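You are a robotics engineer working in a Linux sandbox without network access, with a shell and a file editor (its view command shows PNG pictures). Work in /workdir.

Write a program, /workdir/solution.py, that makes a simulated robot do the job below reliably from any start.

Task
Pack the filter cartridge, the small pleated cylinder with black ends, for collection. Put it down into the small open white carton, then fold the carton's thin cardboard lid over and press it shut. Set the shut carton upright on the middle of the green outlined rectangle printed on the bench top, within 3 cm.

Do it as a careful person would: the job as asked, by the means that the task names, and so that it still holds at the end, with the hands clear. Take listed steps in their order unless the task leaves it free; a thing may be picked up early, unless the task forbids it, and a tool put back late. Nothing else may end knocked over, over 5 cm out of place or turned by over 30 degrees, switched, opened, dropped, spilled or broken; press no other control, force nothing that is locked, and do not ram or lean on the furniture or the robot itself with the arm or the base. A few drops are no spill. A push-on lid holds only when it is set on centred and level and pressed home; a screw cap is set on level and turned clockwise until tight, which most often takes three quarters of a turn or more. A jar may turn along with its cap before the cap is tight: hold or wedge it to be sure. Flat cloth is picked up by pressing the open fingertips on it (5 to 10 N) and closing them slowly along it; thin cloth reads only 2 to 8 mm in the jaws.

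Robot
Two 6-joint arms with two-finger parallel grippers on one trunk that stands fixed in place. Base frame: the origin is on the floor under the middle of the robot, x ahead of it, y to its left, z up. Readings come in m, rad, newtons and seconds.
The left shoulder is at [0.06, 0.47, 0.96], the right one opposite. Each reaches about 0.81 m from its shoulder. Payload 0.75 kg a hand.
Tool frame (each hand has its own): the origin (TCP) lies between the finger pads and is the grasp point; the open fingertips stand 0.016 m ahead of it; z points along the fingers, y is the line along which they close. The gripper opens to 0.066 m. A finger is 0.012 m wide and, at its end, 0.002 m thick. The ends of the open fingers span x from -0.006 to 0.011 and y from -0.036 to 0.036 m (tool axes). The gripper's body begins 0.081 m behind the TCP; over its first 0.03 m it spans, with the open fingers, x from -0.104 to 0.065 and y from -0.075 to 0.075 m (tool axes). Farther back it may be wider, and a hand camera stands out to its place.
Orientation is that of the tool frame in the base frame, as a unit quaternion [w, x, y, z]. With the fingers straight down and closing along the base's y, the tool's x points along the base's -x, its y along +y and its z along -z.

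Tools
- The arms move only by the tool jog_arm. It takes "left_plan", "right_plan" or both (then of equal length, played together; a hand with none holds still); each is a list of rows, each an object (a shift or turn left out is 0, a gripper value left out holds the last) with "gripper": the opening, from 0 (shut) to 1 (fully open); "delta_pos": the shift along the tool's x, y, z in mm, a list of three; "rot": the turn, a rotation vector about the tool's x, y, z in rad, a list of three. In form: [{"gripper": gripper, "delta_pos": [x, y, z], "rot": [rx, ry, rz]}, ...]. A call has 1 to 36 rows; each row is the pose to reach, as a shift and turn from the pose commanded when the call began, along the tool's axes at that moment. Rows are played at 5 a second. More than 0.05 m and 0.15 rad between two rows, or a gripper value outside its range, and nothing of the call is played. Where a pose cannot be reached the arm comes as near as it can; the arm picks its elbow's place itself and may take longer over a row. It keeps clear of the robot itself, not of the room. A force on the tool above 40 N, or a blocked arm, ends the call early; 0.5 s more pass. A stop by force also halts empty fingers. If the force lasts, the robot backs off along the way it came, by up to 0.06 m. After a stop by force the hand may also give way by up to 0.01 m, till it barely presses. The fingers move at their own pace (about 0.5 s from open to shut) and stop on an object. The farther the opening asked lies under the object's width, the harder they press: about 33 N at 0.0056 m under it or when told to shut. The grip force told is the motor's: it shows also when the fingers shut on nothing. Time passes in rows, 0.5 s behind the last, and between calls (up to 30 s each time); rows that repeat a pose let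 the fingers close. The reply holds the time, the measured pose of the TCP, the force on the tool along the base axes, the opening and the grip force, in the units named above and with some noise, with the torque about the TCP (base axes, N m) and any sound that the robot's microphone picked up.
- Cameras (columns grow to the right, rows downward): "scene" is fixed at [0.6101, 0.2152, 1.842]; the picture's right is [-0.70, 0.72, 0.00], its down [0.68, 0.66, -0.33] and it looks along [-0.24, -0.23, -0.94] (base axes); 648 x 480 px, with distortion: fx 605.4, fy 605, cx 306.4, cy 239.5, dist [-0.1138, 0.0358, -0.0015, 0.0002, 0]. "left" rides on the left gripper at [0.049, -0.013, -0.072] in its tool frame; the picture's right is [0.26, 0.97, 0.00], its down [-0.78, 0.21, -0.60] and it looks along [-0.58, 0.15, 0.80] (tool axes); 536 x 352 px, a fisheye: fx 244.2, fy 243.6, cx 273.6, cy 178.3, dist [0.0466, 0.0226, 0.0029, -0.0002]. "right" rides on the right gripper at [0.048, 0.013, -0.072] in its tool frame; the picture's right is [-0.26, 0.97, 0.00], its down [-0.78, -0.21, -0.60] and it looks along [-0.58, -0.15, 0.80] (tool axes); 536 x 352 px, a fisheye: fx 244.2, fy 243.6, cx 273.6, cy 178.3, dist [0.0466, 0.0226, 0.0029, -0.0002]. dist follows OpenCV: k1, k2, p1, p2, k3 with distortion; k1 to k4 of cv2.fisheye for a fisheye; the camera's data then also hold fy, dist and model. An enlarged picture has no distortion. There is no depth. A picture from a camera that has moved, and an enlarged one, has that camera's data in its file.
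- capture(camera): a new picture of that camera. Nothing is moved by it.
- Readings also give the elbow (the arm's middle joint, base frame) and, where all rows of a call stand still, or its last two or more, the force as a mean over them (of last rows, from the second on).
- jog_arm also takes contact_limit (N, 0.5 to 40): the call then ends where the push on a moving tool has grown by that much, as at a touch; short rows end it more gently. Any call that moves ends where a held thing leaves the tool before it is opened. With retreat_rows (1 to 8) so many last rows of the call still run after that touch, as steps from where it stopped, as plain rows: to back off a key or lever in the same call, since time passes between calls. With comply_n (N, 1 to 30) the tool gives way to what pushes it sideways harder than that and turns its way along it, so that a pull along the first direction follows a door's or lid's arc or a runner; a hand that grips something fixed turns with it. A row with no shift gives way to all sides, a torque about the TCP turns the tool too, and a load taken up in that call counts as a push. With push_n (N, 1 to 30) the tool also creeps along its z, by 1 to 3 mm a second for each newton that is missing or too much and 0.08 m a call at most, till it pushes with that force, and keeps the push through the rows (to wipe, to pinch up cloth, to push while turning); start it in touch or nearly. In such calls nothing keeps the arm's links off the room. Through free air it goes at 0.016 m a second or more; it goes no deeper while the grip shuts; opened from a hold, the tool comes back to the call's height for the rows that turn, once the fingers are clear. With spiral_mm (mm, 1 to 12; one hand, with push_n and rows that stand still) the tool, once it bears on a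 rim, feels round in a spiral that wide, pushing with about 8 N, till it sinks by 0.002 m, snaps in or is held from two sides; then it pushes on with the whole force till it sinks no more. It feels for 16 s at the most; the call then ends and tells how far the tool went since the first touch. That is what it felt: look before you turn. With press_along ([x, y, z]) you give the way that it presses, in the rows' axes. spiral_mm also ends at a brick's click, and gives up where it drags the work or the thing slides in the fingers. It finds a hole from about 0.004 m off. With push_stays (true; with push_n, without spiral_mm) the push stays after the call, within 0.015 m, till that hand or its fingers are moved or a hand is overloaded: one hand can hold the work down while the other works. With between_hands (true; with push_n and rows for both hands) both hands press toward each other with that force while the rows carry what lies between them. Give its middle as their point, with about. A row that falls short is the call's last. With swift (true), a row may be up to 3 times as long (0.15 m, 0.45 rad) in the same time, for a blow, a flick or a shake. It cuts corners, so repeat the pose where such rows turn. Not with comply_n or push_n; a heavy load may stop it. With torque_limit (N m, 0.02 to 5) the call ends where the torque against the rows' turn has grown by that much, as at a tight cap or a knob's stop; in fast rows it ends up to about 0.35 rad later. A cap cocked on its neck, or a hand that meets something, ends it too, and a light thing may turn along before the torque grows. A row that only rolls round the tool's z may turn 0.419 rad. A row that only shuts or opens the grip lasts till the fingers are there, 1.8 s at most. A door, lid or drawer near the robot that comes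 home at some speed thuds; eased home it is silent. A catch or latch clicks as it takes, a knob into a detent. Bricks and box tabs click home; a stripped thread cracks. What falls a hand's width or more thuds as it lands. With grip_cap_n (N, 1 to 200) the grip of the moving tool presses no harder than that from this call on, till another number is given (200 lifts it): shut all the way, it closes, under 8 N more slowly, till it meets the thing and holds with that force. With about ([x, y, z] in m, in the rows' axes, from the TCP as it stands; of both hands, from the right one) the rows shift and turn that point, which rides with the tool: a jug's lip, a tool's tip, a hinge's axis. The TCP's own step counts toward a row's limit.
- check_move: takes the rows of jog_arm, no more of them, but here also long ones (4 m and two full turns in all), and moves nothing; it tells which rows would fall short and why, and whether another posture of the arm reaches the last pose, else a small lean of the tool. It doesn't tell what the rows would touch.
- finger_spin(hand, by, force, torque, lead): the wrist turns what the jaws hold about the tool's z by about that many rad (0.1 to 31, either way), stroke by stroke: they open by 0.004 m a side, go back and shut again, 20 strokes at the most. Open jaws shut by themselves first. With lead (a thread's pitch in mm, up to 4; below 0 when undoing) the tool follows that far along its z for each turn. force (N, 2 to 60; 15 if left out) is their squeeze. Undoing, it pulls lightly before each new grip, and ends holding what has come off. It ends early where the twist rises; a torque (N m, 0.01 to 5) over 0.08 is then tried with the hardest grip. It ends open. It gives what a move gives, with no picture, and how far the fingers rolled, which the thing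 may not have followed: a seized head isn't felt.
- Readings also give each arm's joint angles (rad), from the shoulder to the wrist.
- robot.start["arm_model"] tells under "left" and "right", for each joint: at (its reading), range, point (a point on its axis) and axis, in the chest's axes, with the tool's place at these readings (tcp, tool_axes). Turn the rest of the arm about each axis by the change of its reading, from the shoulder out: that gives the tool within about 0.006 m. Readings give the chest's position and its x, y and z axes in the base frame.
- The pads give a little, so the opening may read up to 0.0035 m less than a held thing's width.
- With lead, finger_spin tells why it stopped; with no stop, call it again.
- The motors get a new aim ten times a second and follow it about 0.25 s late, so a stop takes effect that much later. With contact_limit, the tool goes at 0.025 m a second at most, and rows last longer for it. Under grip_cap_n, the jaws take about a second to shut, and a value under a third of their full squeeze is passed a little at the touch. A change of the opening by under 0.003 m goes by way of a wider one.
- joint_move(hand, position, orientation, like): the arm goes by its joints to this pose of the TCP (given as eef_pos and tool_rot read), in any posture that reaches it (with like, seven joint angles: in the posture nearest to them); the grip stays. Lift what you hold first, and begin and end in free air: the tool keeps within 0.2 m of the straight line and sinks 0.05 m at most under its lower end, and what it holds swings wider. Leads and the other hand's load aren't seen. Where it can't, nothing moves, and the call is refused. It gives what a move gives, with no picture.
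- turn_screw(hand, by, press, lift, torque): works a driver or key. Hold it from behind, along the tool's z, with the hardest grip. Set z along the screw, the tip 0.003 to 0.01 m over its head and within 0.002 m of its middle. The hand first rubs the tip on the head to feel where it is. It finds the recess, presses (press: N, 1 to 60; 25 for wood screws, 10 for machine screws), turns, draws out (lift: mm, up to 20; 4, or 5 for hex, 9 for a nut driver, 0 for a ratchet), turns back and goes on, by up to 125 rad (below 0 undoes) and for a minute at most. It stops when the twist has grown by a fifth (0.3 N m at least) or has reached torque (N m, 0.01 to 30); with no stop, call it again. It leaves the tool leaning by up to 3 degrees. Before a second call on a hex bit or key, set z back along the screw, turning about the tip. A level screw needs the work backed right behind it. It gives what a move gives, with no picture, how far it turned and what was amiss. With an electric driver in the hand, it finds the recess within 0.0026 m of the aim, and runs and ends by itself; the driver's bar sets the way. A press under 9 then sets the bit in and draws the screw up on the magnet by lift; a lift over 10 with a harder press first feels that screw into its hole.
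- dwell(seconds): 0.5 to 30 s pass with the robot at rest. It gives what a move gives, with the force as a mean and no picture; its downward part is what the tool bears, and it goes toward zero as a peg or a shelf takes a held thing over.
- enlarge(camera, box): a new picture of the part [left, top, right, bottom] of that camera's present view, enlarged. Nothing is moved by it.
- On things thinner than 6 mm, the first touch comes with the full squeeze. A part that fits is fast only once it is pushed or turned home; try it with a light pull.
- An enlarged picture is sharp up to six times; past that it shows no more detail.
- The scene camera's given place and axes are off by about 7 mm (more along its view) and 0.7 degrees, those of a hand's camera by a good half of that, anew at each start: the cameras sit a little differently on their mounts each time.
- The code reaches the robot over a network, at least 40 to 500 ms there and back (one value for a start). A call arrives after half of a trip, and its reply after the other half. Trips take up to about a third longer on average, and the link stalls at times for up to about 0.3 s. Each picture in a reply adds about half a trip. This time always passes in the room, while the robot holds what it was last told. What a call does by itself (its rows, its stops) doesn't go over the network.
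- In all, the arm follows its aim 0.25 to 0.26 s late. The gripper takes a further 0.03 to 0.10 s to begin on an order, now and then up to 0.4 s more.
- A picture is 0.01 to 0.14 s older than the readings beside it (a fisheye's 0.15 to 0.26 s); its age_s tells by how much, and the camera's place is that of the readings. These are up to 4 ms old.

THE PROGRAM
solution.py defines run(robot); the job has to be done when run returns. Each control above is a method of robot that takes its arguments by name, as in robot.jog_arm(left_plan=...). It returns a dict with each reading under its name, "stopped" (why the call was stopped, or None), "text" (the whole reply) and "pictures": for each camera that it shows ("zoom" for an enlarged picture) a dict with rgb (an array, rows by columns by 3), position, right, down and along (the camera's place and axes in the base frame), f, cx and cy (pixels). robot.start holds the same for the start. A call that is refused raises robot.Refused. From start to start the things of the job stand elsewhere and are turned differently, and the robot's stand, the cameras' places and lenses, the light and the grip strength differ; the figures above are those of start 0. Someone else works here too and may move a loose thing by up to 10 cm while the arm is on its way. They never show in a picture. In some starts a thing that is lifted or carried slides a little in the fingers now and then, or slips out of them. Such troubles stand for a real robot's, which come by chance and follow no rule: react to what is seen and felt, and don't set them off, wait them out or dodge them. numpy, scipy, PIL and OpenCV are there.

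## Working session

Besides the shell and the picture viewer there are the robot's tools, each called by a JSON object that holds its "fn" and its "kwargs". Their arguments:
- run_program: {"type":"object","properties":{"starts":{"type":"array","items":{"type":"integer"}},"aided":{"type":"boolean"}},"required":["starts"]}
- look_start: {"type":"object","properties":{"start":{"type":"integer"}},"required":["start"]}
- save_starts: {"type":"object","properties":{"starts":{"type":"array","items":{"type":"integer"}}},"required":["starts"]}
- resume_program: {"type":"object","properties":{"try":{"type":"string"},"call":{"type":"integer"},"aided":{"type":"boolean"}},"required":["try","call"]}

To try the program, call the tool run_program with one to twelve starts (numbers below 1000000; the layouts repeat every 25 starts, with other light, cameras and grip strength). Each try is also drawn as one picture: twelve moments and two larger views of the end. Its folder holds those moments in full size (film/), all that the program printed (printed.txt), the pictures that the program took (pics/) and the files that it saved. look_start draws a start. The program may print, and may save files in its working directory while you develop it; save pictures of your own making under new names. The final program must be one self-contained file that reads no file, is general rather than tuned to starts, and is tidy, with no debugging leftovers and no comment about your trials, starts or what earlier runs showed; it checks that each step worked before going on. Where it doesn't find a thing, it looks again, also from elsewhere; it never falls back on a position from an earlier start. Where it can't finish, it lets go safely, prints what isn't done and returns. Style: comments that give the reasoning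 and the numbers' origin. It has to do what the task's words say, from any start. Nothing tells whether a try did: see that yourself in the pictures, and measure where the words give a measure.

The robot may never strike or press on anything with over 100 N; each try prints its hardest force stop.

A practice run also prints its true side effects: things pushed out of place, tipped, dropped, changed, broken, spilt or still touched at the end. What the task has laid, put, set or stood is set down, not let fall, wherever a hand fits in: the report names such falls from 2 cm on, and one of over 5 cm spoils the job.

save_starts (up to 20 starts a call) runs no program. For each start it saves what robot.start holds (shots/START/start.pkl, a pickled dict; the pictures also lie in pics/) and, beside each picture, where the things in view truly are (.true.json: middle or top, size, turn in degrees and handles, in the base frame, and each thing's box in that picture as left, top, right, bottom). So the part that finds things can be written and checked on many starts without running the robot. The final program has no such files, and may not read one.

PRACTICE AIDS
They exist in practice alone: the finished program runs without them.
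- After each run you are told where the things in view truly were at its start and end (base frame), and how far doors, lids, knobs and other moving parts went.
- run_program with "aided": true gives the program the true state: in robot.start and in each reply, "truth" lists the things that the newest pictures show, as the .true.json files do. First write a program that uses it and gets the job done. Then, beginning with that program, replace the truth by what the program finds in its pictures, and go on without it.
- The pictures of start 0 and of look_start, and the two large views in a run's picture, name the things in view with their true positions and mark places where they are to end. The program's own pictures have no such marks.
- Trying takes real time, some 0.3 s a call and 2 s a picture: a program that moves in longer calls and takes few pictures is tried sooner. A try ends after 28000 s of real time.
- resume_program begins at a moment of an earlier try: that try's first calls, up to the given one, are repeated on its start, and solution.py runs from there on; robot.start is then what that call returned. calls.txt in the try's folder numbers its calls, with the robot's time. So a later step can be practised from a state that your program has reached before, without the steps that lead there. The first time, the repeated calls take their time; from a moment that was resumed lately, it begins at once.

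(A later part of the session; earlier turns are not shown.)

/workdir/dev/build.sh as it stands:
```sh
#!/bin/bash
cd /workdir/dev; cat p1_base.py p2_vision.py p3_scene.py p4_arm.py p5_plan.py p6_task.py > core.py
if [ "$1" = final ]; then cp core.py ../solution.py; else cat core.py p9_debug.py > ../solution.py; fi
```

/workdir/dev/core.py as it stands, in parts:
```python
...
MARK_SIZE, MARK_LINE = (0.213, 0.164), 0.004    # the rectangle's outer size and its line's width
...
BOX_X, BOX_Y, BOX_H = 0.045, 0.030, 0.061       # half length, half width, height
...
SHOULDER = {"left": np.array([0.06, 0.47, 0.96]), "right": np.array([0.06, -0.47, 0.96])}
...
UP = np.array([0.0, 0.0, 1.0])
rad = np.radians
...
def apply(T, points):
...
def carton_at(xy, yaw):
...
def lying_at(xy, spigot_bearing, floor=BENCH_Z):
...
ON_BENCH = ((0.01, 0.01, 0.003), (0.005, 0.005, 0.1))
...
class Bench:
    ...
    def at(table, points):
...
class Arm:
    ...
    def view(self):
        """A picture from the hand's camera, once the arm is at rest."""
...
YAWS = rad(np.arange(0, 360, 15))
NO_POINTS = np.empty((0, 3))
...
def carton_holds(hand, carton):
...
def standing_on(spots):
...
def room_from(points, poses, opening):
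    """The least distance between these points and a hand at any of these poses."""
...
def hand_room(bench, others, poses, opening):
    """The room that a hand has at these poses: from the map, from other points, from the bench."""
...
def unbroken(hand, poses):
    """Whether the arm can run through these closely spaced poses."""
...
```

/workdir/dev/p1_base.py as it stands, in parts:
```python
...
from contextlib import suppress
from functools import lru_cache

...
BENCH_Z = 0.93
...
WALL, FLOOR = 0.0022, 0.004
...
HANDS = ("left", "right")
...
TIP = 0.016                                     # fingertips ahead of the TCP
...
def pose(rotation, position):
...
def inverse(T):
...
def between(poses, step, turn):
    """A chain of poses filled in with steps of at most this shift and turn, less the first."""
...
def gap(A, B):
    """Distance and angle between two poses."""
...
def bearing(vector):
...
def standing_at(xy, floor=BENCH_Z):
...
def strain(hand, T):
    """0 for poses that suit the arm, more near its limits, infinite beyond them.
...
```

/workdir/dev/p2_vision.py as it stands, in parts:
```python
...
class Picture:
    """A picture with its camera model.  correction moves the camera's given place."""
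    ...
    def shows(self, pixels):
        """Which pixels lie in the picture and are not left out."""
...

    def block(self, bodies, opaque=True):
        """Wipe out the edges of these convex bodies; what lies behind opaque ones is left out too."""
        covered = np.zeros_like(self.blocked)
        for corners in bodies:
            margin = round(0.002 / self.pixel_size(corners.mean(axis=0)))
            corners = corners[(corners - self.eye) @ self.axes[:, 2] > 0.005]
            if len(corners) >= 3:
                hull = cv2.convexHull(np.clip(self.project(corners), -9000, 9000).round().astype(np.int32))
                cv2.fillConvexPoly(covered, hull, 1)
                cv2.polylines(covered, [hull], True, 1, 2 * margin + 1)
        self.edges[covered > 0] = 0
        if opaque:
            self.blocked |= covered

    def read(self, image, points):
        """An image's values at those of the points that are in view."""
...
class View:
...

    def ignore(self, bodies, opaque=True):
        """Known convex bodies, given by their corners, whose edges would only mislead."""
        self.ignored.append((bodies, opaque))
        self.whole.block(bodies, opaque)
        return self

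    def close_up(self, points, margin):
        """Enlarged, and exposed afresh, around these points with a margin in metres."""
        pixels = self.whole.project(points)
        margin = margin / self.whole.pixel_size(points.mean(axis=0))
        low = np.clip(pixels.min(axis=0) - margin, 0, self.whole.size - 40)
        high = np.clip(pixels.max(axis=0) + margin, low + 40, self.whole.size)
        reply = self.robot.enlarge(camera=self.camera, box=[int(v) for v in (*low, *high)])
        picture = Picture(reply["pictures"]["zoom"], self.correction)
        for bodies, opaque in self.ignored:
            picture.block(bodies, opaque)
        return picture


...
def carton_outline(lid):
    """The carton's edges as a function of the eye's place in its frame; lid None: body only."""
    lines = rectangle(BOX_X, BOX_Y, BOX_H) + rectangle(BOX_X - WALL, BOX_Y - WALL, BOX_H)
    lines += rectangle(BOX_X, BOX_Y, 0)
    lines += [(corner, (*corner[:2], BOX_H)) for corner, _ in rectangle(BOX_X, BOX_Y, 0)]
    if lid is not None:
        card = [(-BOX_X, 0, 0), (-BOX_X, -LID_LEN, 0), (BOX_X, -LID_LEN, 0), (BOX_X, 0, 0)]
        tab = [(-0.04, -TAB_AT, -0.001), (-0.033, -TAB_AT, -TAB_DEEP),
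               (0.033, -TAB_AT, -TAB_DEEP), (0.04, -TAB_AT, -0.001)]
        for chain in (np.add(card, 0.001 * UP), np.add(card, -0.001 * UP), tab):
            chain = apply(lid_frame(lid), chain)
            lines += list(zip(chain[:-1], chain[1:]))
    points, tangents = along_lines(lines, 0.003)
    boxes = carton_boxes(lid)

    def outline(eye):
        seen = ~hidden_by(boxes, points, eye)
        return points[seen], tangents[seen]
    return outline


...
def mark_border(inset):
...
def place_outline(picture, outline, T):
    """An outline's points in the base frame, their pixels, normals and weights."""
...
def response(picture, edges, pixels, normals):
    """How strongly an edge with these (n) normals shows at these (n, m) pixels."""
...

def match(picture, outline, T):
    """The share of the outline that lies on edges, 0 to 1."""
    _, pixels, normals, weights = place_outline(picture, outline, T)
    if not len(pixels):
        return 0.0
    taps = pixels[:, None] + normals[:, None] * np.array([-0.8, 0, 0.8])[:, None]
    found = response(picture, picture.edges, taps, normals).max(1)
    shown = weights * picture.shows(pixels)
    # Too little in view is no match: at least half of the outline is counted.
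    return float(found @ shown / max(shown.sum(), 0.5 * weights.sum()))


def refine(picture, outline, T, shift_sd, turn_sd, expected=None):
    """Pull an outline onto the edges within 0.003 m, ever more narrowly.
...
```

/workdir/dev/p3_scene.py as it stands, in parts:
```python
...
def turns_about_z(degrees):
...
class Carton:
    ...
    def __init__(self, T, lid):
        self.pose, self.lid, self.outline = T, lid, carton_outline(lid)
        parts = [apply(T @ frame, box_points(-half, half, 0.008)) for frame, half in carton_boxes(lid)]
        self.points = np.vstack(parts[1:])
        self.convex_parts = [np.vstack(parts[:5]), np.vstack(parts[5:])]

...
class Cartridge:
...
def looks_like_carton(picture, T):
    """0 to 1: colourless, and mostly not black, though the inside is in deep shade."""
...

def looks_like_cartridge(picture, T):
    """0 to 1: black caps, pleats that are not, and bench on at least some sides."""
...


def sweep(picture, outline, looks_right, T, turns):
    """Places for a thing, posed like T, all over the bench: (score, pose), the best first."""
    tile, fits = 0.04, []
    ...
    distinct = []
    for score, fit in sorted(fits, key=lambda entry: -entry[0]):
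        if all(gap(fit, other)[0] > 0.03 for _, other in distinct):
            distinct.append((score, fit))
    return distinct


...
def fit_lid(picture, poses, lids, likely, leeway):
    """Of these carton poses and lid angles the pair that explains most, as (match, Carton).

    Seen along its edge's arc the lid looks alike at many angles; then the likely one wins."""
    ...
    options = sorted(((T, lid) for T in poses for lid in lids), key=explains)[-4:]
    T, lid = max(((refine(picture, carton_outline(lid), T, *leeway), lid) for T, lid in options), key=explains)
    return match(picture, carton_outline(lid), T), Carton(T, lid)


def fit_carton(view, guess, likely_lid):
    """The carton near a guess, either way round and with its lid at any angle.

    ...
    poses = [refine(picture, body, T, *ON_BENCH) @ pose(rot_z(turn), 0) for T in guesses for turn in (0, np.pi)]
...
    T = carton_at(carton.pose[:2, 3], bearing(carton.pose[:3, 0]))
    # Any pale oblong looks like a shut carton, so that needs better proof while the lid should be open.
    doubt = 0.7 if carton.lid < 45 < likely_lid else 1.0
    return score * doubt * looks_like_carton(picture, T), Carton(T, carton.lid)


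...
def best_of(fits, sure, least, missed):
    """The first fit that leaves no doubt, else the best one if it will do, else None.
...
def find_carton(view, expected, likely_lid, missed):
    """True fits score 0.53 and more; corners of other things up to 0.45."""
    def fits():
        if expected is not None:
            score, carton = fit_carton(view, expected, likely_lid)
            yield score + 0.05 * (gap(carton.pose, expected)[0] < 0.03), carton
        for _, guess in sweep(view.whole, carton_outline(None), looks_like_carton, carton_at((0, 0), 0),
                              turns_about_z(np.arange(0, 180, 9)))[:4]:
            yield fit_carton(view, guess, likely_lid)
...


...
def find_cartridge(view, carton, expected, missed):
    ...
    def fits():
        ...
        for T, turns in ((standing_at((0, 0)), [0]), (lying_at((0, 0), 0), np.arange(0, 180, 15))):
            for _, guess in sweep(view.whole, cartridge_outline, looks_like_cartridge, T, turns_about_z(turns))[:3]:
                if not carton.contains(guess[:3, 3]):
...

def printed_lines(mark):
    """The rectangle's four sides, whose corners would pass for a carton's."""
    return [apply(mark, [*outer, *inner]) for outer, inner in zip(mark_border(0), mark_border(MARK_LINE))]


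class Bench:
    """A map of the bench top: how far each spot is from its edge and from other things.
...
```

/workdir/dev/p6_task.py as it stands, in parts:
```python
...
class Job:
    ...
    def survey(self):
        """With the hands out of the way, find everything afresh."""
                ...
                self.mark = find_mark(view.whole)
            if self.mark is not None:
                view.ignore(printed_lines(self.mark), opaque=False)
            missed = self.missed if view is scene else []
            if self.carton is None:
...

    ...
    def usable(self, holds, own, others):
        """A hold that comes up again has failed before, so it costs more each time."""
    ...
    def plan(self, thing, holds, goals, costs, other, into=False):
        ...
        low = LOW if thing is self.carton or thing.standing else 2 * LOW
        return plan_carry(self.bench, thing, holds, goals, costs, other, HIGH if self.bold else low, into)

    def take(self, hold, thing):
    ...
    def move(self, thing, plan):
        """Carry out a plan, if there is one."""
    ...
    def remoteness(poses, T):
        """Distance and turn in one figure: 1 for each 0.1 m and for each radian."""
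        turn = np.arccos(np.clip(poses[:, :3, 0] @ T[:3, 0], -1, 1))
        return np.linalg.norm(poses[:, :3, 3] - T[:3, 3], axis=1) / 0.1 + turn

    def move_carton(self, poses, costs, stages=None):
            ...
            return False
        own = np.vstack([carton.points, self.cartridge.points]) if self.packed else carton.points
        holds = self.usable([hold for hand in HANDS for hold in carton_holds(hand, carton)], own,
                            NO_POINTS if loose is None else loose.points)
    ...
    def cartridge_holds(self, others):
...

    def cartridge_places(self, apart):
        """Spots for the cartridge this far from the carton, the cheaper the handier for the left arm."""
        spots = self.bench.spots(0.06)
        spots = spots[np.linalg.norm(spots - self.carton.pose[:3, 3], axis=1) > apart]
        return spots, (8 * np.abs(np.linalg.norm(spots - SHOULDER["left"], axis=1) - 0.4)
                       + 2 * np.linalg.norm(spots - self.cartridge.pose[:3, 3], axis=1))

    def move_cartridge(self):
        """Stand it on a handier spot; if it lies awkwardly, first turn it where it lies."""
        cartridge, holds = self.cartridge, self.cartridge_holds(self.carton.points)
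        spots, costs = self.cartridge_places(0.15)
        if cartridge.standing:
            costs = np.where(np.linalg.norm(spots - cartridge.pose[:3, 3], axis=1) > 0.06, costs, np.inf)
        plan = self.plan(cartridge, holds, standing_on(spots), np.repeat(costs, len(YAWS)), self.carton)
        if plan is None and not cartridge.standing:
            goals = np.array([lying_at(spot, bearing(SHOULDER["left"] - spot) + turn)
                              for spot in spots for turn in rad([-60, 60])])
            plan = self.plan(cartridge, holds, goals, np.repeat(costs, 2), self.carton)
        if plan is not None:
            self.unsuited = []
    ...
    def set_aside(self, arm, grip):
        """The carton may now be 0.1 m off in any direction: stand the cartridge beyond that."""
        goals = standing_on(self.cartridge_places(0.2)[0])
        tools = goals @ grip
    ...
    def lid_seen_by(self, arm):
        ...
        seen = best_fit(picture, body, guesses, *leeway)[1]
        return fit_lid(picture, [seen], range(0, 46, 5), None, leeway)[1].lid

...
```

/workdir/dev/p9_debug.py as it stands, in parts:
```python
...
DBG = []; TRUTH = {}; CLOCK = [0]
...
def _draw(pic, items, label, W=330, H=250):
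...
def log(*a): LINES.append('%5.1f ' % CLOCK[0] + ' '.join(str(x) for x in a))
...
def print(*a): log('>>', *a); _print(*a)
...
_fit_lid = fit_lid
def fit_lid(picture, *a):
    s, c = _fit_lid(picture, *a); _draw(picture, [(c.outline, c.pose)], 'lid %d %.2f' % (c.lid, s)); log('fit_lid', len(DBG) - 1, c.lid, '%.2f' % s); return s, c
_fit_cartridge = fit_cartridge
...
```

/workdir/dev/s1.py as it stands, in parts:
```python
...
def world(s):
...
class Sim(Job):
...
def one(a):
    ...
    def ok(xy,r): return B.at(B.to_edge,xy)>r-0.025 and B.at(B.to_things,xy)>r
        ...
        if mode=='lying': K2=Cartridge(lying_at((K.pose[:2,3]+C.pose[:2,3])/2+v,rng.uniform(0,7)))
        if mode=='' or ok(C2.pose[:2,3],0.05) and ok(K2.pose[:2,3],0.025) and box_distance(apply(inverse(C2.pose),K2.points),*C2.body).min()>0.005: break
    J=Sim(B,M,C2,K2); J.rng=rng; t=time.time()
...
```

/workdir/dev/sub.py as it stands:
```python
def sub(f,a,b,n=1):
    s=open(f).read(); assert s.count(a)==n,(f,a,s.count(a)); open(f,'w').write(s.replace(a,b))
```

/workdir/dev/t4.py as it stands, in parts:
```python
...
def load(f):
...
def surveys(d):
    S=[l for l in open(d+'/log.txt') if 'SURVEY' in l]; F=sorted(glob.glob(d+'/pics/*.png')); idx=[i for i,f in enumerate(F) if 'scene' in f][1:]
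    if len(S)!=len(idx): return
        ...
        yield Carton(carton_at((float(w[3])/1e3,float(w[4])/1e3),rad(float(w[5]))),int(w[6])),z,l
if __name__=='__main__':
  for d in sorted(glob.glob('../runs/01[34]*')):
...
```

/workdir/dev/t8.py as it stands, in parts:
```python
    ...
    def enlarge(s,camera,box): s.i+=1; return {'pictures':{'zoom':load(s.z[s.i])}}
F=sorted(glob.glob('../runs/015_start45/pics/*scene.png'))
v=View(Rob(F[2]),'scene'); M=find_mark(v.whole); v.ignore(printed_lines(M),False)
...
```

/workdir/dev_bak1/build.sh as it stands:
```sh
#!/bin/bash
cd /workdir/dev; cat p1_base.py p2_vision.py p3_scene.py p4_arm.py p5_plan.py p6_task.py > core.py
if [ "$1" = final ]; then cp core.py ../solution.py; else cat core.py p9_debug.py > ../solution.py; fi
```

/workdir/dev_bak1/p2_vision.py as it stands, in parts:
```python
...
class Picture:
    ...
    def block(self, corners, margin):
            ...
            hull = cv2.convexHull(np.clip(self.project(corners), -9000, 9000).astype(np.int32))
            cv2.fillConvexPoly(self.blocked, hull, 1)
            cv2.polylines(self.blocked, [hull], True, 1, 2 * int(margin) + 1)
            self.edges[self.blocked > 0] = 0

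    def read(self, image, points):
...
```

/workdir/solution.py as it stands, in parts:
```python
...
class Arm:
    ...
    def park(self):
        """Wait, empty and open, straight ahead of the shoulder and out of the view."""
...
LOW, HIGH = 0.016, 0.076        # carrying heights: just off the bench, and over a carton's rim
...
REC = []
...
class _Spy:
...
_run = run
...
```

View /workdir/pics/a.png

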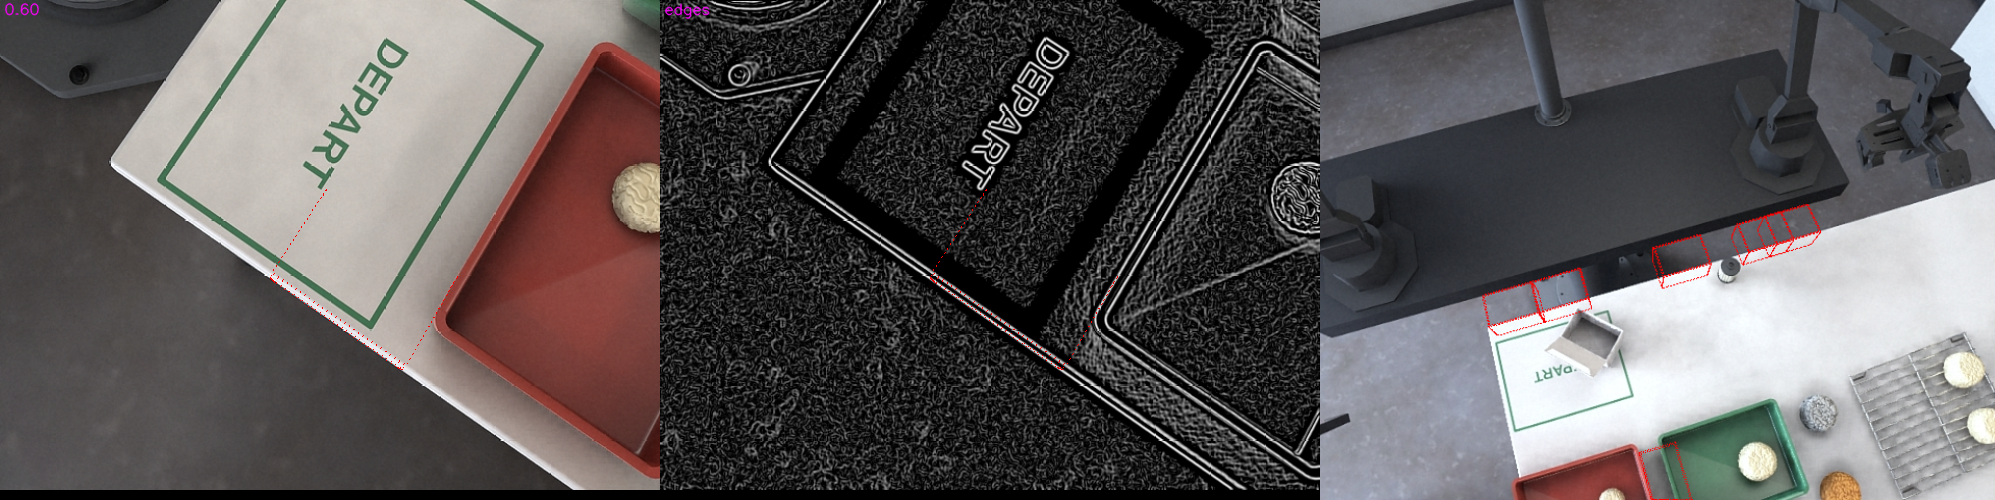

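```bash
cd /workdir/dev && export OMP_NUM_THREADS=1 OPENBLAS_NUM_THREADS=1 && python - <<'P'
from sub import sub
# back to a single kind of masking
sub('p2_vision.py','''    def block(self, bodies, opaque=True):
        """Wipe out the edges of these convex bodies; what lies behind opaque ones is left out too."""
        covered = np.zeros_like(self.blocked)
''','''    def block(self, bodies):
        """Leave out what these convex bodies hide, and 0.002 m around it."""
''')
sub('p2_vision.py','''                cv2.fillConvexPoly(covered, hull, 1)
                cv2.polylines(covered, [hull], True, 1, 2 * margin + 1)
        self.edges[covered > 0] = 0
        if opaque:
            self.blocked |= covered
''','''                cv2.fillConvexPoly(self.blocked, hull, 1)
                cv2.polylines(self.blocked, [hull], True, 1, 2 * margin + 1)
        self.edges[self.blocked > 0] = 0
''')
sub('p2_vision.py','''    def ignore(self, bodies, opaque=True):
        """Known convex bodies, given by their corners, whose edges would only mislead."""
        self.ignored.append((bodies, opaque))
        self.whole.block(bodies, opaque)
''','''    def ignore(self, bodies):
        """Convex bodies, given by their corners, that are known to stand in the way."""
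        self.ignored += bodies
        self.whole.block(bodies)
''')
sub('p2_vision.py','''        for bodies, opaque in self.ignored:
            picture.block(bodies, opaque)
''','''        picture.block(self.ignored)
''')
sub('p6_task.py','''            if self.mark is not None:
                view.ignore(printed_lines(self.mark), opaque=False)
''','')
sub('p3_scene.py','''

def printed_lines(mark):
    """The rectangle's four sides, whose corners would pass for a carton's."""
    return [apply(mark, [*outer, *inner]) for outer, inner in zip(mark_border(0), mark_border(MARK_LINE))]
''','')
# the hinge edge belongs to the outline
sub('p2_vision.py','''        for chain in (np.add(card, 0.001 * UP), np.add(card, -0.001 * UP), tab):''','''        for chain in (np.add(card + card[:1], 0.001 * UP), np.add(card, -0.001 * UP), tab):''')
sub('p2_vision.py','''def match(picture, outline, T):
    """The share of the outline that lies on edges, 0 to 1."""
    _, pixels, normals, weights = place_outline(picture, outline, T)
    if not len(pixels):
        return 0.0
    taps = pixels[:, None] + normals[:, None] * np.array([-0.8, 0, 0.8])[:, None]
    found = response(picture, picture.edges, taps, normals).max(1)
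    shown = weights * picture.shows(pixels)
    # Too little in view is no match: at least half of the outline is counted.
    return float(found @ shown / max(shown.sum(), 0.5 * weights.sum()))
''','''def match(picture, outline, T):
    """The share of the outline that lies on edges, 0 to 1."""
    _, pixels, normals, weights = place_outline(picture, outline, T)
    if not len(pixels):
        return 0.0
    taps = pixels[:, None] + normals[:, None] * np.array([-0.8, 0, 0.8])[:, None]
    found = response(picture, picture.edges, taps, normals).max(1)
    shown = weights * picture.shows(pixels)
    # Too little in view is no match: at least half of the outline is counted.
    return float(found @ shown / max(shown.sum(), 0.5 * weights.sum(), 1e-6))
''')
P
./build.sh; cat > t11.py <<'P'
exec(open('t4.py').read().split("if __name__")[0])
def sides(picture, outline, T):
    def side_of(k):
        def part(eye):
            points, tangents = outline(eye)
            keep = np.round(np.arctan2(points[:, 1] / BOX_Y, points[:, 0] / BOX_X) / (np.pi / 2)) % 4 == k
            return points[keep], tangents[keep]
        return part
    return np.array([match(picture, side_of(k), T) for k in range(4)])
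def one(a):
    f,xy,lid=a; p=Picture(load(f)); o=carton_outline(lid)
    S=sweep(p, o, looks_like_carton, carton_at((0, 0), 0),turns_about_z(np.arange(0, 360, 9)))[:12]
    out=[]
    for s,T in S:
        sd=np.sort(sides(p,o,T)); out.append((np.linalg.norm(T[:2,3]-xy),s,sd.mean()*looks_like_carton(p,T),sd[:3].mean()*looks_like_carton(p,T),sd[:2].mean()*looks_like_carton(p,T)))
    return f,lid,np.array(out)
J=[]
for d in sorted(glob.glob('../runs/01[345]*')):
    S=[l for l in open(d+'/log.txt') if 'SURVEY' in l]; F=sorted(glob.glob(d+'/pics/*scene.png'))[1:]
    if len(S)!=len(F): continue
    for i,(l,f) in enumerate(zip(S,F)):
        w=l.replace('[',' ').replace(']',' ').split(); e=(f,np.array([float(w[3]),float(w[4])])/1e3,int(w[6]))
        if '45' in d and i>0:
            if i==1: J.append((f,np.array([.459,.2616]),130))
        elif i in(0,1,len(S)-1): J.append(e)
from multiprocessing import Pool
R=Pool(2).map(one,J); pickle.dump(R,open('t11.pkl','wb'))
for k in (1,2,3,4):
  for shut in (0,1):
    tr=np.array([max([r[k] for r in A if r[0]<0.015],default=0) for f,lid,A in R if (lid<45)==shut]); fa=np.array([max([r[k] for r in A if r[0]>0.075],default=0) for f,lid,A in R if (lid<45)==shut])
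    print(k,'shut' if shut else 'open',len(tr),'true',np.round(np.percentile(tr,[0,10,50])*100),'false',np.round(np.percentile(fa,[50,90,100])*100),'lost',(tr<fa).sum())
P
time python t11.py
```

```text
1 open 44 true [ 0. 47. 57.] false [38. 43. 46.] lost 1
1 shut 21 true [56. 59. 67.] false [57. 64. 65.] lost 2
2 open 44 true [ 0. 50. 57.] false [42. 46. 48.] lost 1
2 shut 21 true [55. 61. 66.] false [44. 47. 51.] lost 0
3 open 44 true [ 0. 45. 53.] false [31. 35. 39.] lost 1
3 shut 21 true [46. 57. 63.] false [31. 38. 45.] lost 0
4 open 44 true [ 0. 41. 50.] false [19. 26. 31.] lost 1
4 shut 21 true [44. 54. 60.] false [14. 26. 34.] lost 0
real	6m12.407s
user	11m17.973s
sys	0m0.467s
```

```bash
cd /workdir/dev && export OMP_NUM_THREADS=1 OPENBLAS_NUM_THREADS=1 && cat > t12.py <<'P'
exec(open('t11.py').read().split("def one")[0])
for f,lid,A in pickle.load(open('t11.pkl','rb')):
    t=max([r[4] for r in A if r[0]<0.015],default=0)
    if t<0.42: print(f,lid,np.round(A[:4]*100).tolist())
o=[];s=[]
for d in sorted(glob.glob('../runs/01[345]*')):
    if '45' in d: continue
    for c,z,l in surveys(d):
        p=Picture(load(z[0])); T=refine(p,c.outline,c.pose,*ON_BENCH); v=np.sort(sides(p,c.outline,T))[:2].mean(); (o if c.lid>45 else s).append(v)
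        if v<0.42: print(z[0],c.lid,np.round(sides(p,c.outline,T)*100))
print('open',np.round(np.percentile(o,[0,5,10,50])*100),'shut',np.round(np.percentile(s,[0,5,10,50])*100))
F=sorted(glob.glob('../runs/015_start45/pics/*.png')); i=[k for k,f in enumerate(F) if 'scene' in f][2]
for k,(g,lid) in ((1,((.459,.2616,-105),130)),(3,((.4807,-.2381,180),15)),(3,((.5065,-.247,180),15))):
    p=Picture(load(F[i+k])); T=refine(p,carton_outline(lid),carton_at(g[:2],rad(g[2])),*ON_BENCH); print(np.round(100*sides(p,carton_outline(lid),T)))
P
python t12.py
```

```text
../runs/013_start2/pics/033_scene.png 130 [[0.0, 46.0, 54.0, 47.0, 41.0], [21.0, 38.0, 43.0, 31.0, 8.0], [23.0, 36.0, 36.0, 22.0, 12.0], [5.0, 35.0, 35.0, 33.0, 31.0]]
../runs/013_start4/pics/003_scene.png 130 [[2.0, 48.0, 54.0, 44.0, 37.0], [31.0, 39.0, 43.0, 32.0, 10.0], [27.0, 36.0, 33.0, 22.0, 11.0], [32.0, 36.0, 42.0, 27.0, 2.0]]
../runs/013_start7/pics/038_scene.png 130 [[0.0, 53.0, 49.0, 45.0, 38.0], [32.0, 35.0, 34.0, 21.0, 12.0], [30.0, 33.0, 31.0, 27.0, 22.0], [35.0, 33.0, 30.0, 11.0, -4.0]]
../runs/014_start10/pics/003_scene.png 130 [[0.0, 48.0, 51.0, 46.0, 37.0], [6.0, 43.0, 34.0, 27.0, 23.0], [13.0, 35.0, 30.0, 16.0, 3.0], [17.0, 33.0, 32.0, 25.0, 17.0]]
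../runs/014_start10/pics/041_scene.png 130 [[0.0, 46.0, 49.0, 46.0, 41.0], [22.0, 37.0, 29.0, 17.0, 1.0], [22.0, 35.0, 31.0, 16.0, 3.0], [19.0, 35.0, 22.0, 11.0, 7.0]]
../runs/015_start45/pics/031_scene.png 130 [[0.0, 46.0, 44.0, 39.0, 31.0], [62.0, 39.0, 27.0, 6.0, -2.0], [50.0, 38.0, 42.0, 28.0, 2.0], [49.0, 37.0, 41.0, 29.0, 8.0]]
../runs/015_start49/pics/004_zoom.png 130 [0. 0. 0. 0.]
open [ 0. 49. 50. 57.] shut [61. 61. 63. 69.]
[53. 50. 41. 71.]
[ 6. 85. 83.  3.]
[ 5. 57. 37. -1.]
```

```bash
cd /workdir/dev && export OMP_NUM_THREADS=1 OPENBLAS_NUM_THREADS=1 && python - <<'P'
from sub import sub
sub('p3_scene.py','''def looks_like_cartridge(picture, T):''','''def carton_proof(picture, carton):
    """0 to 1.  Corners of the bench, the print and the trays match two sides well, so the other two count."""
    def side(number, eye):
        points, tangents = carton.outline(eye)
        chosen = np.round(np.arctan2(points[:, 1] / BOX_Y, points[:, 0] / BOX_X) / (np.pi / 2)) % 4 == number
        return points[chosen], tangents[chosen]
    scores = sorted(match(picture, partial(side, number), carton.pose) for number in range(4))
    return np.mean(scores[:2]) * looks_like_carton(picture, carton.pose)


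def looks_like_cartridge(picture, T):''')
sub('p1_base.py','from functools import lru_cache','from functools import lru_cache, partial')
sub('p3_scene.py','''    score, carton = fit_lid(picture, poses, range(0, 151, 5), likely_lid, ON_BENCH)
    T = carton_at(carton.pose[:2, 3], bearing(carton.pose[:3, 0]))
    # Any pale oblong looks like a shut carton, so that needs better proof while the lid should be open.
    doubt = 0.7 if carton.lid < 45 < likely_lid else 1.0
    return score * doubt * looks_like_carton(picture, T), Carton(T, carton.lid)''','''    seen = fit_lid(picture, poses, range(0, 151, 5), likely_lid, ON_BENCH)
    return carton_proof(picture, seen), Carton(carton_at(seen.pose[:2, 3], bearing(seen.pose[:3, 0])), seen.lid)''')
sub('p3_scene.py','''    """Of these carton poses and lid angles the pair that explains most, as (match, Carton).
''','''    """Of these carton poses and lid angles the pair that explains most, as a Carton.
''')
sub('p3_scene.py','''    T, lid = max(((refine(picture, carton_outline(lid), T, *leeway), lid) for T, lid in options), key=explains)
    return match(picture, carton_outline(lid), T), Carton(T, lid)
''','''    return Carton(*max(((refine(picture, carton_outline(lid), T, *leeway), lid) for T, lid in options), key=explains))
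''')
sub('p6_task.py','None, leeway)[1].lid','None, leeway).lid')
sub('p3_scene.py','''    """True fits score 0.53 and more; corners of other things up to 0.45."""
    def fits():
        if expected is not None:
            score, carton = fit_carton(view, expected, likely_lid)
            yield score + 0.05 * (gap(carton.pose, expected)[0] < 0.03), carton
        for _, guess in sweep(view.whole, carton_outline(None), looks_like_carton, carton_at((0, 0), 0),
                              turns_about_z(np.arange(0, 180, 9)))[:4]:
            yield fit_carton(view, guess, likely_lid)
    return best_of(fits(), 0.58, 0.47, missed)''','''    """True fits score 0.45 and more; others up to 0.34."""
    def fits():
        if expected is not None:
            yield fit_carton(view, expected, likely_lid)
        for lid, turns in ((likely_lid, 360), (None, 180)):
            guesses = sweep(view.whole, carton_outline(lid), looks_like_carton, carton_at((0, 0), 0),
                            turns_about_z(np.arange(0, turns, 9)))
            for guess in sorted(guesses[:12], key=lambda T: -carton_proof(view.whole, Carton(T, lid)))[:3]:
                yield fit_carton(view, guess, likely_lid)
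    return best_of(fits(), 0.44, 0.36, missed)''')
sub('p3_scene.py','''    """Places for a thing, posed like T, all over the bench: (score, pose), the best first."""''','''    """Likely poses for a thing, posed like T, all over the bench; the best first."""''')
sub('p3_scene.py','''    for score, fit in sorted(fits, key=lambda entry: -entry[0]):
        if all(gap(fit, other)[0] > 0.03 for _, other in distinct):
            distinct.append((score, fit))''','''    for _, fit in sorted(fits, key=lambda entry: -entry[0]):
        if all(gap(fit, other)[0] > 0.03 for other in distinct):
            distinct.append(fit)''')
sub('p3_scene.py','for _, guess in sweep(view.whole, cartridge_outline','for guess in sweep(view.whole, cartridge_outline')
sub('p3_scene.py','''        self.convex_parts = [np.vstack(parts[:5]), np.vstack(parts[5:])]''','''        self.convex_parts = [np.vstack(parts[:5]), *parts[5:]]''')
sub('p9_debug.py','''    s, c = _fit_lid(picture, *a); _draw(picture, [(c.outline, c.pose)], 'lid %d %.2f' % (c.lid, s)); log('fit_lid', len(DBG) - 1, c.lid, '%.2f' % s); return s, c''',
'''    c = _fit_lid(picture, *a); s = carton_proof(picture, c); _draw(picture, [(c.outline, c.pose)], 'lid %d %.2f' % (c.lid, s)); log('fit_lid', len(DBG) - 1, c.lid, '%.2f' % s); return c''')
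P
./build.sh; cat > t13.py <<'P'
exec(open('s1.py').read().split("if __name__")[0])
def why(s):
    d,M,B,C,K=world(s%25); rng=np.random.default_rng(s); rng.uniform(0.03,0.1); rng.uniform(0,7)
    c=Carton(carton_at(C.pose[:2,3],rng.uniform(0,7)),130); k=Cartridge(standing_at(C.pose[:2,3],BENCH_Z+FLOOR))
    own=np.vstack([c.points,k.points]); H=[h for hand in HANDS for h in carton_holds(hand,c)]
    reach=[h for h in H if np.isfinite(strain(h.hand,np.array([h.pose,h.near])).max())]
    U=usable(H,B,own,NO_POINTS); print(s,c.pose[:2,3],np.degrees(bearing(c.pose[:3,0])).round(),len(H),'reach',len(reach),'usable',len(U),'empty',len(usable(H,B,c.points,NO_POINTS)))
    for h in reach[:60:4]:
        entry=between([h.near,h.near,h.pose],0.012,0.2); approach=between([h.look,h.look,h.near],0.03,0.2)
        print('   ',h.hand[0],'t%.0f'%np.degrees(np.arcsin(-h.pose[2,0])),np.round(apply(inverse(c.pose),h.pose[:3,3]+TIP*h.pose[:3,2])*1e3),unbroken(h.hand,approach),'own %.0f %.0f'%(1e3*room_from(c.points,entry,h.opening),1e3*room_from(k.points,entry,h.opening)),'room %.0f'%(1e3*hand_room(B,NO_POINTS,entry,h.opening)))
for s in (3,20,41): why(s)
P
python t13.py
```

```text
3 [0.52 0.08] -39.0 312 reach 13 usable 0 empty 4
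    l t15 [-26. -29.  44.] True own -2 8 room 100
    l t30 [-26. -29.  44.] True own -3 9 room 117
    l t45 [ 12. -29.  44.] True own 0 -1 room 104
    l t-45 [-26. -29.  44.] False own -3 5 room 132
20 [ 0.48 -0.01] 49.0 312 reach 23 usable 0 empty 3
    l t-45 [-44.   0.  44.] True own -9 9 room 97
    l t30 [-44.   8.  44.] True own -9 11 room 87
    l t45 [-44.   0.  44.] True own -9 9 room 100
    l t45 [44. -8. 44.] True own -9 7 room 37
    r t30 [ 12. -29.  44.] True own 11 -1 room 37
    r t45 [ 12. -29.  44.] True own 0 -1 room 40
41 [0.47 0.03] 51.0 312 reach 25 usable 0 empty 1
    l t-45 [-44.   0.  44.] True own -9 9 room 84
    l t-30 [-44.  -8.  44.] True own 1 7 room 75
    l t30 [-44.   8.  44.] True own -9 11 room 86
    l t45 [-44.   0.  44.] True own -9 9 room 90
    l t45 [44. -8. 44.] True own -9 7 room 27
    r t45 [  0. -29.  44.] True own -5 -3 room 37
    r t45 [ 26. -29.  44.] True own 8 -3 room 19
```

```bash
cd /workdir/dev && export OMP_NUM_THREADS=1 OPENBLAS_NUM_THREADS=1 && cat > t14.py <<'P'
exec(open('s1.py').read().split("if __name__")[0])
_pc=plan_carry
def plan_carry(bench,thing,holds,goals,costs,other,height,into=False):
    r=_pc(bench,thing,holds,goals,costs,other,height,into)
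    if thing.name=='cartridge' and N[0]<5:
        N[0]+=1; print(' plan',into,len(holds),len(goals),r is not None,'room',bench.at(bench.to_things,thing.pose[:3,3]),[(h.hand[0],int(np.degrees(bearing(-h.pose[:3,0]))),int(np.degrees(np.arcsin(-h.pose[2,0]))),round(float(h.cost),1)) for h in sorted(holds,key=lambda h:h.cost)[:8]])
    return r
for a in ((29,'cart'),(13,'lying'),(35,'lying')):
    N=[0]; print(one(a)[0][:60])
P
python t14.py
```

```text
 plan True 0 24 False room 0.0075 []
 plan False 0 2856 False room 0.0075 []
 plan True 0 24 False room 0.0075 []
 plan False 0 2592 False room 0.0075 []
 plan True 0 24 False room 0.0075 []
29 (0.31,0.03,-96) k(0.48,0.18) CARTO l w2 t0 c0.2 n14 h16 -
 plan False 0 1368 False room 0.0325 []
 plan False 0 114 False room 0.0325 []
 plan False 0 1368 False room 0.0325 []
 plan False 0 114 False room 0.0325 []
 plan False 0 1320 False room 0.0325 []
13 (0.42,0.06,-22) k(0.52,0.07) CARTO l w2 t15 c0.3 n16 h16 
 plan False 0 6936 False room 8.507058e+35 []
 plan False 0 578 False room 8.507058e+35 []
 plan False 0 6936 False room 8.507058e+35 []
 plan False 0 578 False room 8.507058e+35 []
 plan False 5 5328 False room 8.507058e+35 [('r', 21, 35, 0.0), ('r', 21, 45, 0.0), ('r', 21, 54, 0.0), ('r', -158, -45, 0.0), ('r', -158, -35, 0.0)]
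35 (0.45,-0.06,62) k(0.44,-0.00) CARTO r w60 t58 c0.6 n12 h1
```

```bash
cd /workdir/dev && export OMP_NUM_THREADS=1 OPENBLAS_NUM_THREADS=1 && python - <<'P'
from sub import sub
sub('p6_task.py','np.clip(poses[:, :3, 0] @ T[:3, 0], -1, 1)','np.clip(poses[:, :3, 1] @ T[:3, 1], -1, 1)')
sub('p6_task.py','''        own = np.vstack([carton.points, self.cartridge.points]) if self.packed else carton.points
''','''        # Only for want of any other hold may the inner finger nudge the packed cartridge aside.
        own = np.vstack([carton.points, self.cartridge.points]) if self.packed and not self.bold else carton.points
''')
sub('p6_task.py','''    def cartridge_places(self, apart):
        """Spots for the cartridge this far from the carton, the cheaper the handier for the left arm."""
        spots = self.bench.spots(0.06)
        spots = spots[np.linalg.norm(spots - self.carton.pose[:3, 3], axis=1) > apart]
        return spots, (8 * np.abs(np.linalg.norm(spots - SHOULDER["left"], axis=1) - 0.4)
                       + 2 * np.linalg.norm(spots - self.cartridge.pose[:3, 3], axis=1))
''','''    def cartridge_places(self, apart):
        """Spots for the cartridge at least this far from the carton."""
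        spots = self.bench.spots(0.06)
        return spots[np.linalg.norm(spots - self.carton.pose[:3, 3], axis=1) > apart]

    def handiness(self, spots, hand):
        """As a cost: an arm works best 0.4 m from its shoulder, and the left has more bench to itself."""
        return (8 * np.abs(np.linalg.norm(spots - SHOULDER[hand], axis=1) - 0.4) + 2 * (hand == "right")
                + 2 * np.linalg.norm(spots - self.cartridge.pose[:3, 3], axis=1))
''')
sub('p6_task.py','''        spots, costs = self.cartridge_places(0.15)
        if cartridge.standing:
            costs = np.where(np.linalg.norm(spots - cartridge.pose[:3, 3], axis=1) > 0.06, costs, np.inf)
        plan = self.plan(cartridge, holds, standing_on(spots), np.repeat(costs, len(YAWS)), self.carton)
        if plan is None and not cartridge.standing:
            goals = np.array([lying_at(spot, bearing(SHOULDER["left"] - spot) + turn)
                              for spot in spots for turn in rad([-60, 60])])
            plan = self.plan(cartridge, holds, goals, np.repeat(costs, 2), self.carton)
''','''        spots = self.cartridge_places(0.15)
        if cartridge.standing:
            spots = spots[np.linalg.norm(spots - cartridge.pose[:3, 3], axis=1) > 0.06]
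        goals = standing_on(spots)
        plan = self.plan(cartridge, holds, goals, self.handiness(goals[:, :3, 3], "left"), self.carton)
        for hand in HANDS:
            if plan is None and not cartridge.standing and len(spots):
                goals = np.array([lying_at(spot, bearing(SHOULDER[hand] - spot) + turn)
                                  for spot in spots for turn in rad([-60, 60])])
                costs = self.handiness(goals[:, :3, 3], hand)
                costs[(self.remoteness(goals, cartridge.pose) < 0.5) | (costs > self.handiness(spots, hand).min() + 1)] = np.inf
                plan = self.plan(cartridge, holds, goals, costs, self.carton)
''')
sub('p6_task.py','standing_on(self.cartridge_places(0.2)[0])','standing_on(self.cartridge_places(0.2))')
sub('s1.py',"if mode=='' or ok(C2.pose[:2,3],0.05)","if mode=='' or (C2 is C or ok(C2.pose[:2,3],0.05))")
P
./build.sh; (time python s1.py "range(50)" lying 7) 2>&1 | cut -c1-520; python s1.py "[3,15,20,27,41]" packed 0 | cut -c1-420
```

```text
13 (0.42,0.06,-22) k(0.52,0.07) CARTO l w2 t15 c0.3 n16 h16 ->(0.46,0.16,45) | CARTO l w2 t15 c0.3 n7 h16 ->(0.46,0.16,75) | CARTO l w2 t45 c0.6 n15 h16 ->(0.46,-0.02,105) | CARTO r w60 t58 c1.2 n7 h16 ->(0.46,-0.02,75) | CARTO r w2 t-45 c0.2 n7 h16 ->(0.46,-0.06,90) | CARTO r w2 t45 c0.3 n9 h16 ->(0.46,-0.02,30) | CARTO r w2 t30 c0.2 n7 h16 ->(0.46,-0.04,60) | CARTO r w2 t30 c0.2 n7 h16 ->(0.46,-0.08,60) | bold | CARTO r w2 t-45 c0.2 n7 h76 ->(0.46,-0.04,75) 3s
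49 50 [ 0  0  0  0 18 22  8  1  0  0  1]

real	2m34.645s
user	5m0.454s
sys	0m0.443s
3 (0.52,0.08,-39) k(0.55,0.32) bold | CARTO l w2 t30 c0.2 n12 h76 ->(0.40,0.14,30) | FOLD c0.4 0.0 deliver 15 n13 0s
15 (0.45,-0.00,138) k(0.36,0.26) bold | CARTO l w2 t30 c0.2 n10 h76 ->(0.36,0.02,120) | FOLD c0.4 0.0 deliver 120 n9 0s
20 (0.48,-0.01,49) k(0.40,0.12) bold | CARTO r w2 t45 c0.3 n7 h76 ->(0.46,-0.04,75) | FOLD c0.4 0.0 deliver 75 n11 0s
27 (0.43,-0.00,49) k(0.38,0.24) bold | CARTO r w2 t45 c0.3 n7 h76 ->(0.46,-0.04,75) | FOLD c0.4 0.0 deliver 75 n11 0s
41 (0.47,0.03,51) k(0.40,0.13) bold | CARTO r w2 t45 c0.4 n8 h76 ->(0.40,0.04,30) | FOLD c0.4 0.0 deliver 15 n12 0s
5 5 [0 0 0 5]
```

```bash
cd /workdir/dev && export OMP_NUM_THREADS=1 OPENBLAS_NUM_THREADS=1 && python - <<'P'
from sub import sub
sub('p6_task.py','''        return plan_carry(self.bench, thing, holds, goals, costs, other, HIGH if self.bold else low, into)
''','''        plan = plan_carry(self.bench, thing, holds, goals, costs, other, low, into)
        if plan is None and self.bold:
            plan = plan_carry(self.bench, thing, holds, goals, costs, other, HIGH, into)
        return plan
''')
sub('p6_task.py','''                costs[(self.remoteness(goals, cartridge.pose) < 0.5) | (costs > self.handiness(spots, hand).min() + 1)] = np.inf
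                plan = self.plan(cartridge, holds, goals, costs, self.carton)
''','''                better = (costs < costs.min() + 1) & (self.remoteness(goals, cartridge.pose) > 0.5)
                plan = self.plan(cartridge, holds, goals[better], costs[better], self.carton)
''')
P
cat > p8_lay.py <<'P'

# ---- practice only: lay the cartridge down first
_run_plain = run
def run(robot):
    def lay(robot):
        job = Job(robot); rng = np.random.default_rng(int(robot.start['left_eef_pos'][0] * 1e5))
        for _ in range(4):
            try:
                job.survey()
                if not job.cartridge.standing: break
                spots = job.cartridge_places(0.1); spots = spots[np.linalg.norm(spots - job.cartridge.pose[:3, 3], axis=1) < 0.08]
                goals = np.array([lying_at(s, y) for s in spots for y in YAWS])
                job.move(job.cartridge, plan_carry(job.bench, job.cartridge, job.cartridge_holds(job.carton.points), goals, rng.uniform(0, 3, len(goals)), job.carton, 0.03))
            except Retry as e: print('lay', e)
        for a in job.arms.values(): a.park()
        robot.start = robot.dwell(seconds=0.5); print('--- laid')
        _run(robot)
    try: lay(_Spy(robot))
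    finally:
        open('log.txt', 'w').write('\n'.join(LINES) + '\n'); pickle.dump(DBG, open('dbg.pkl', 'wb')); pickle.dump(REC, open('rec.pkl', 'wb'))
P
./build.sh; cat p8_lay.py >> ../solution.py; python -c "import ast;ast.parse(open('../solution.py').read())"
```

```text
(no output)
```

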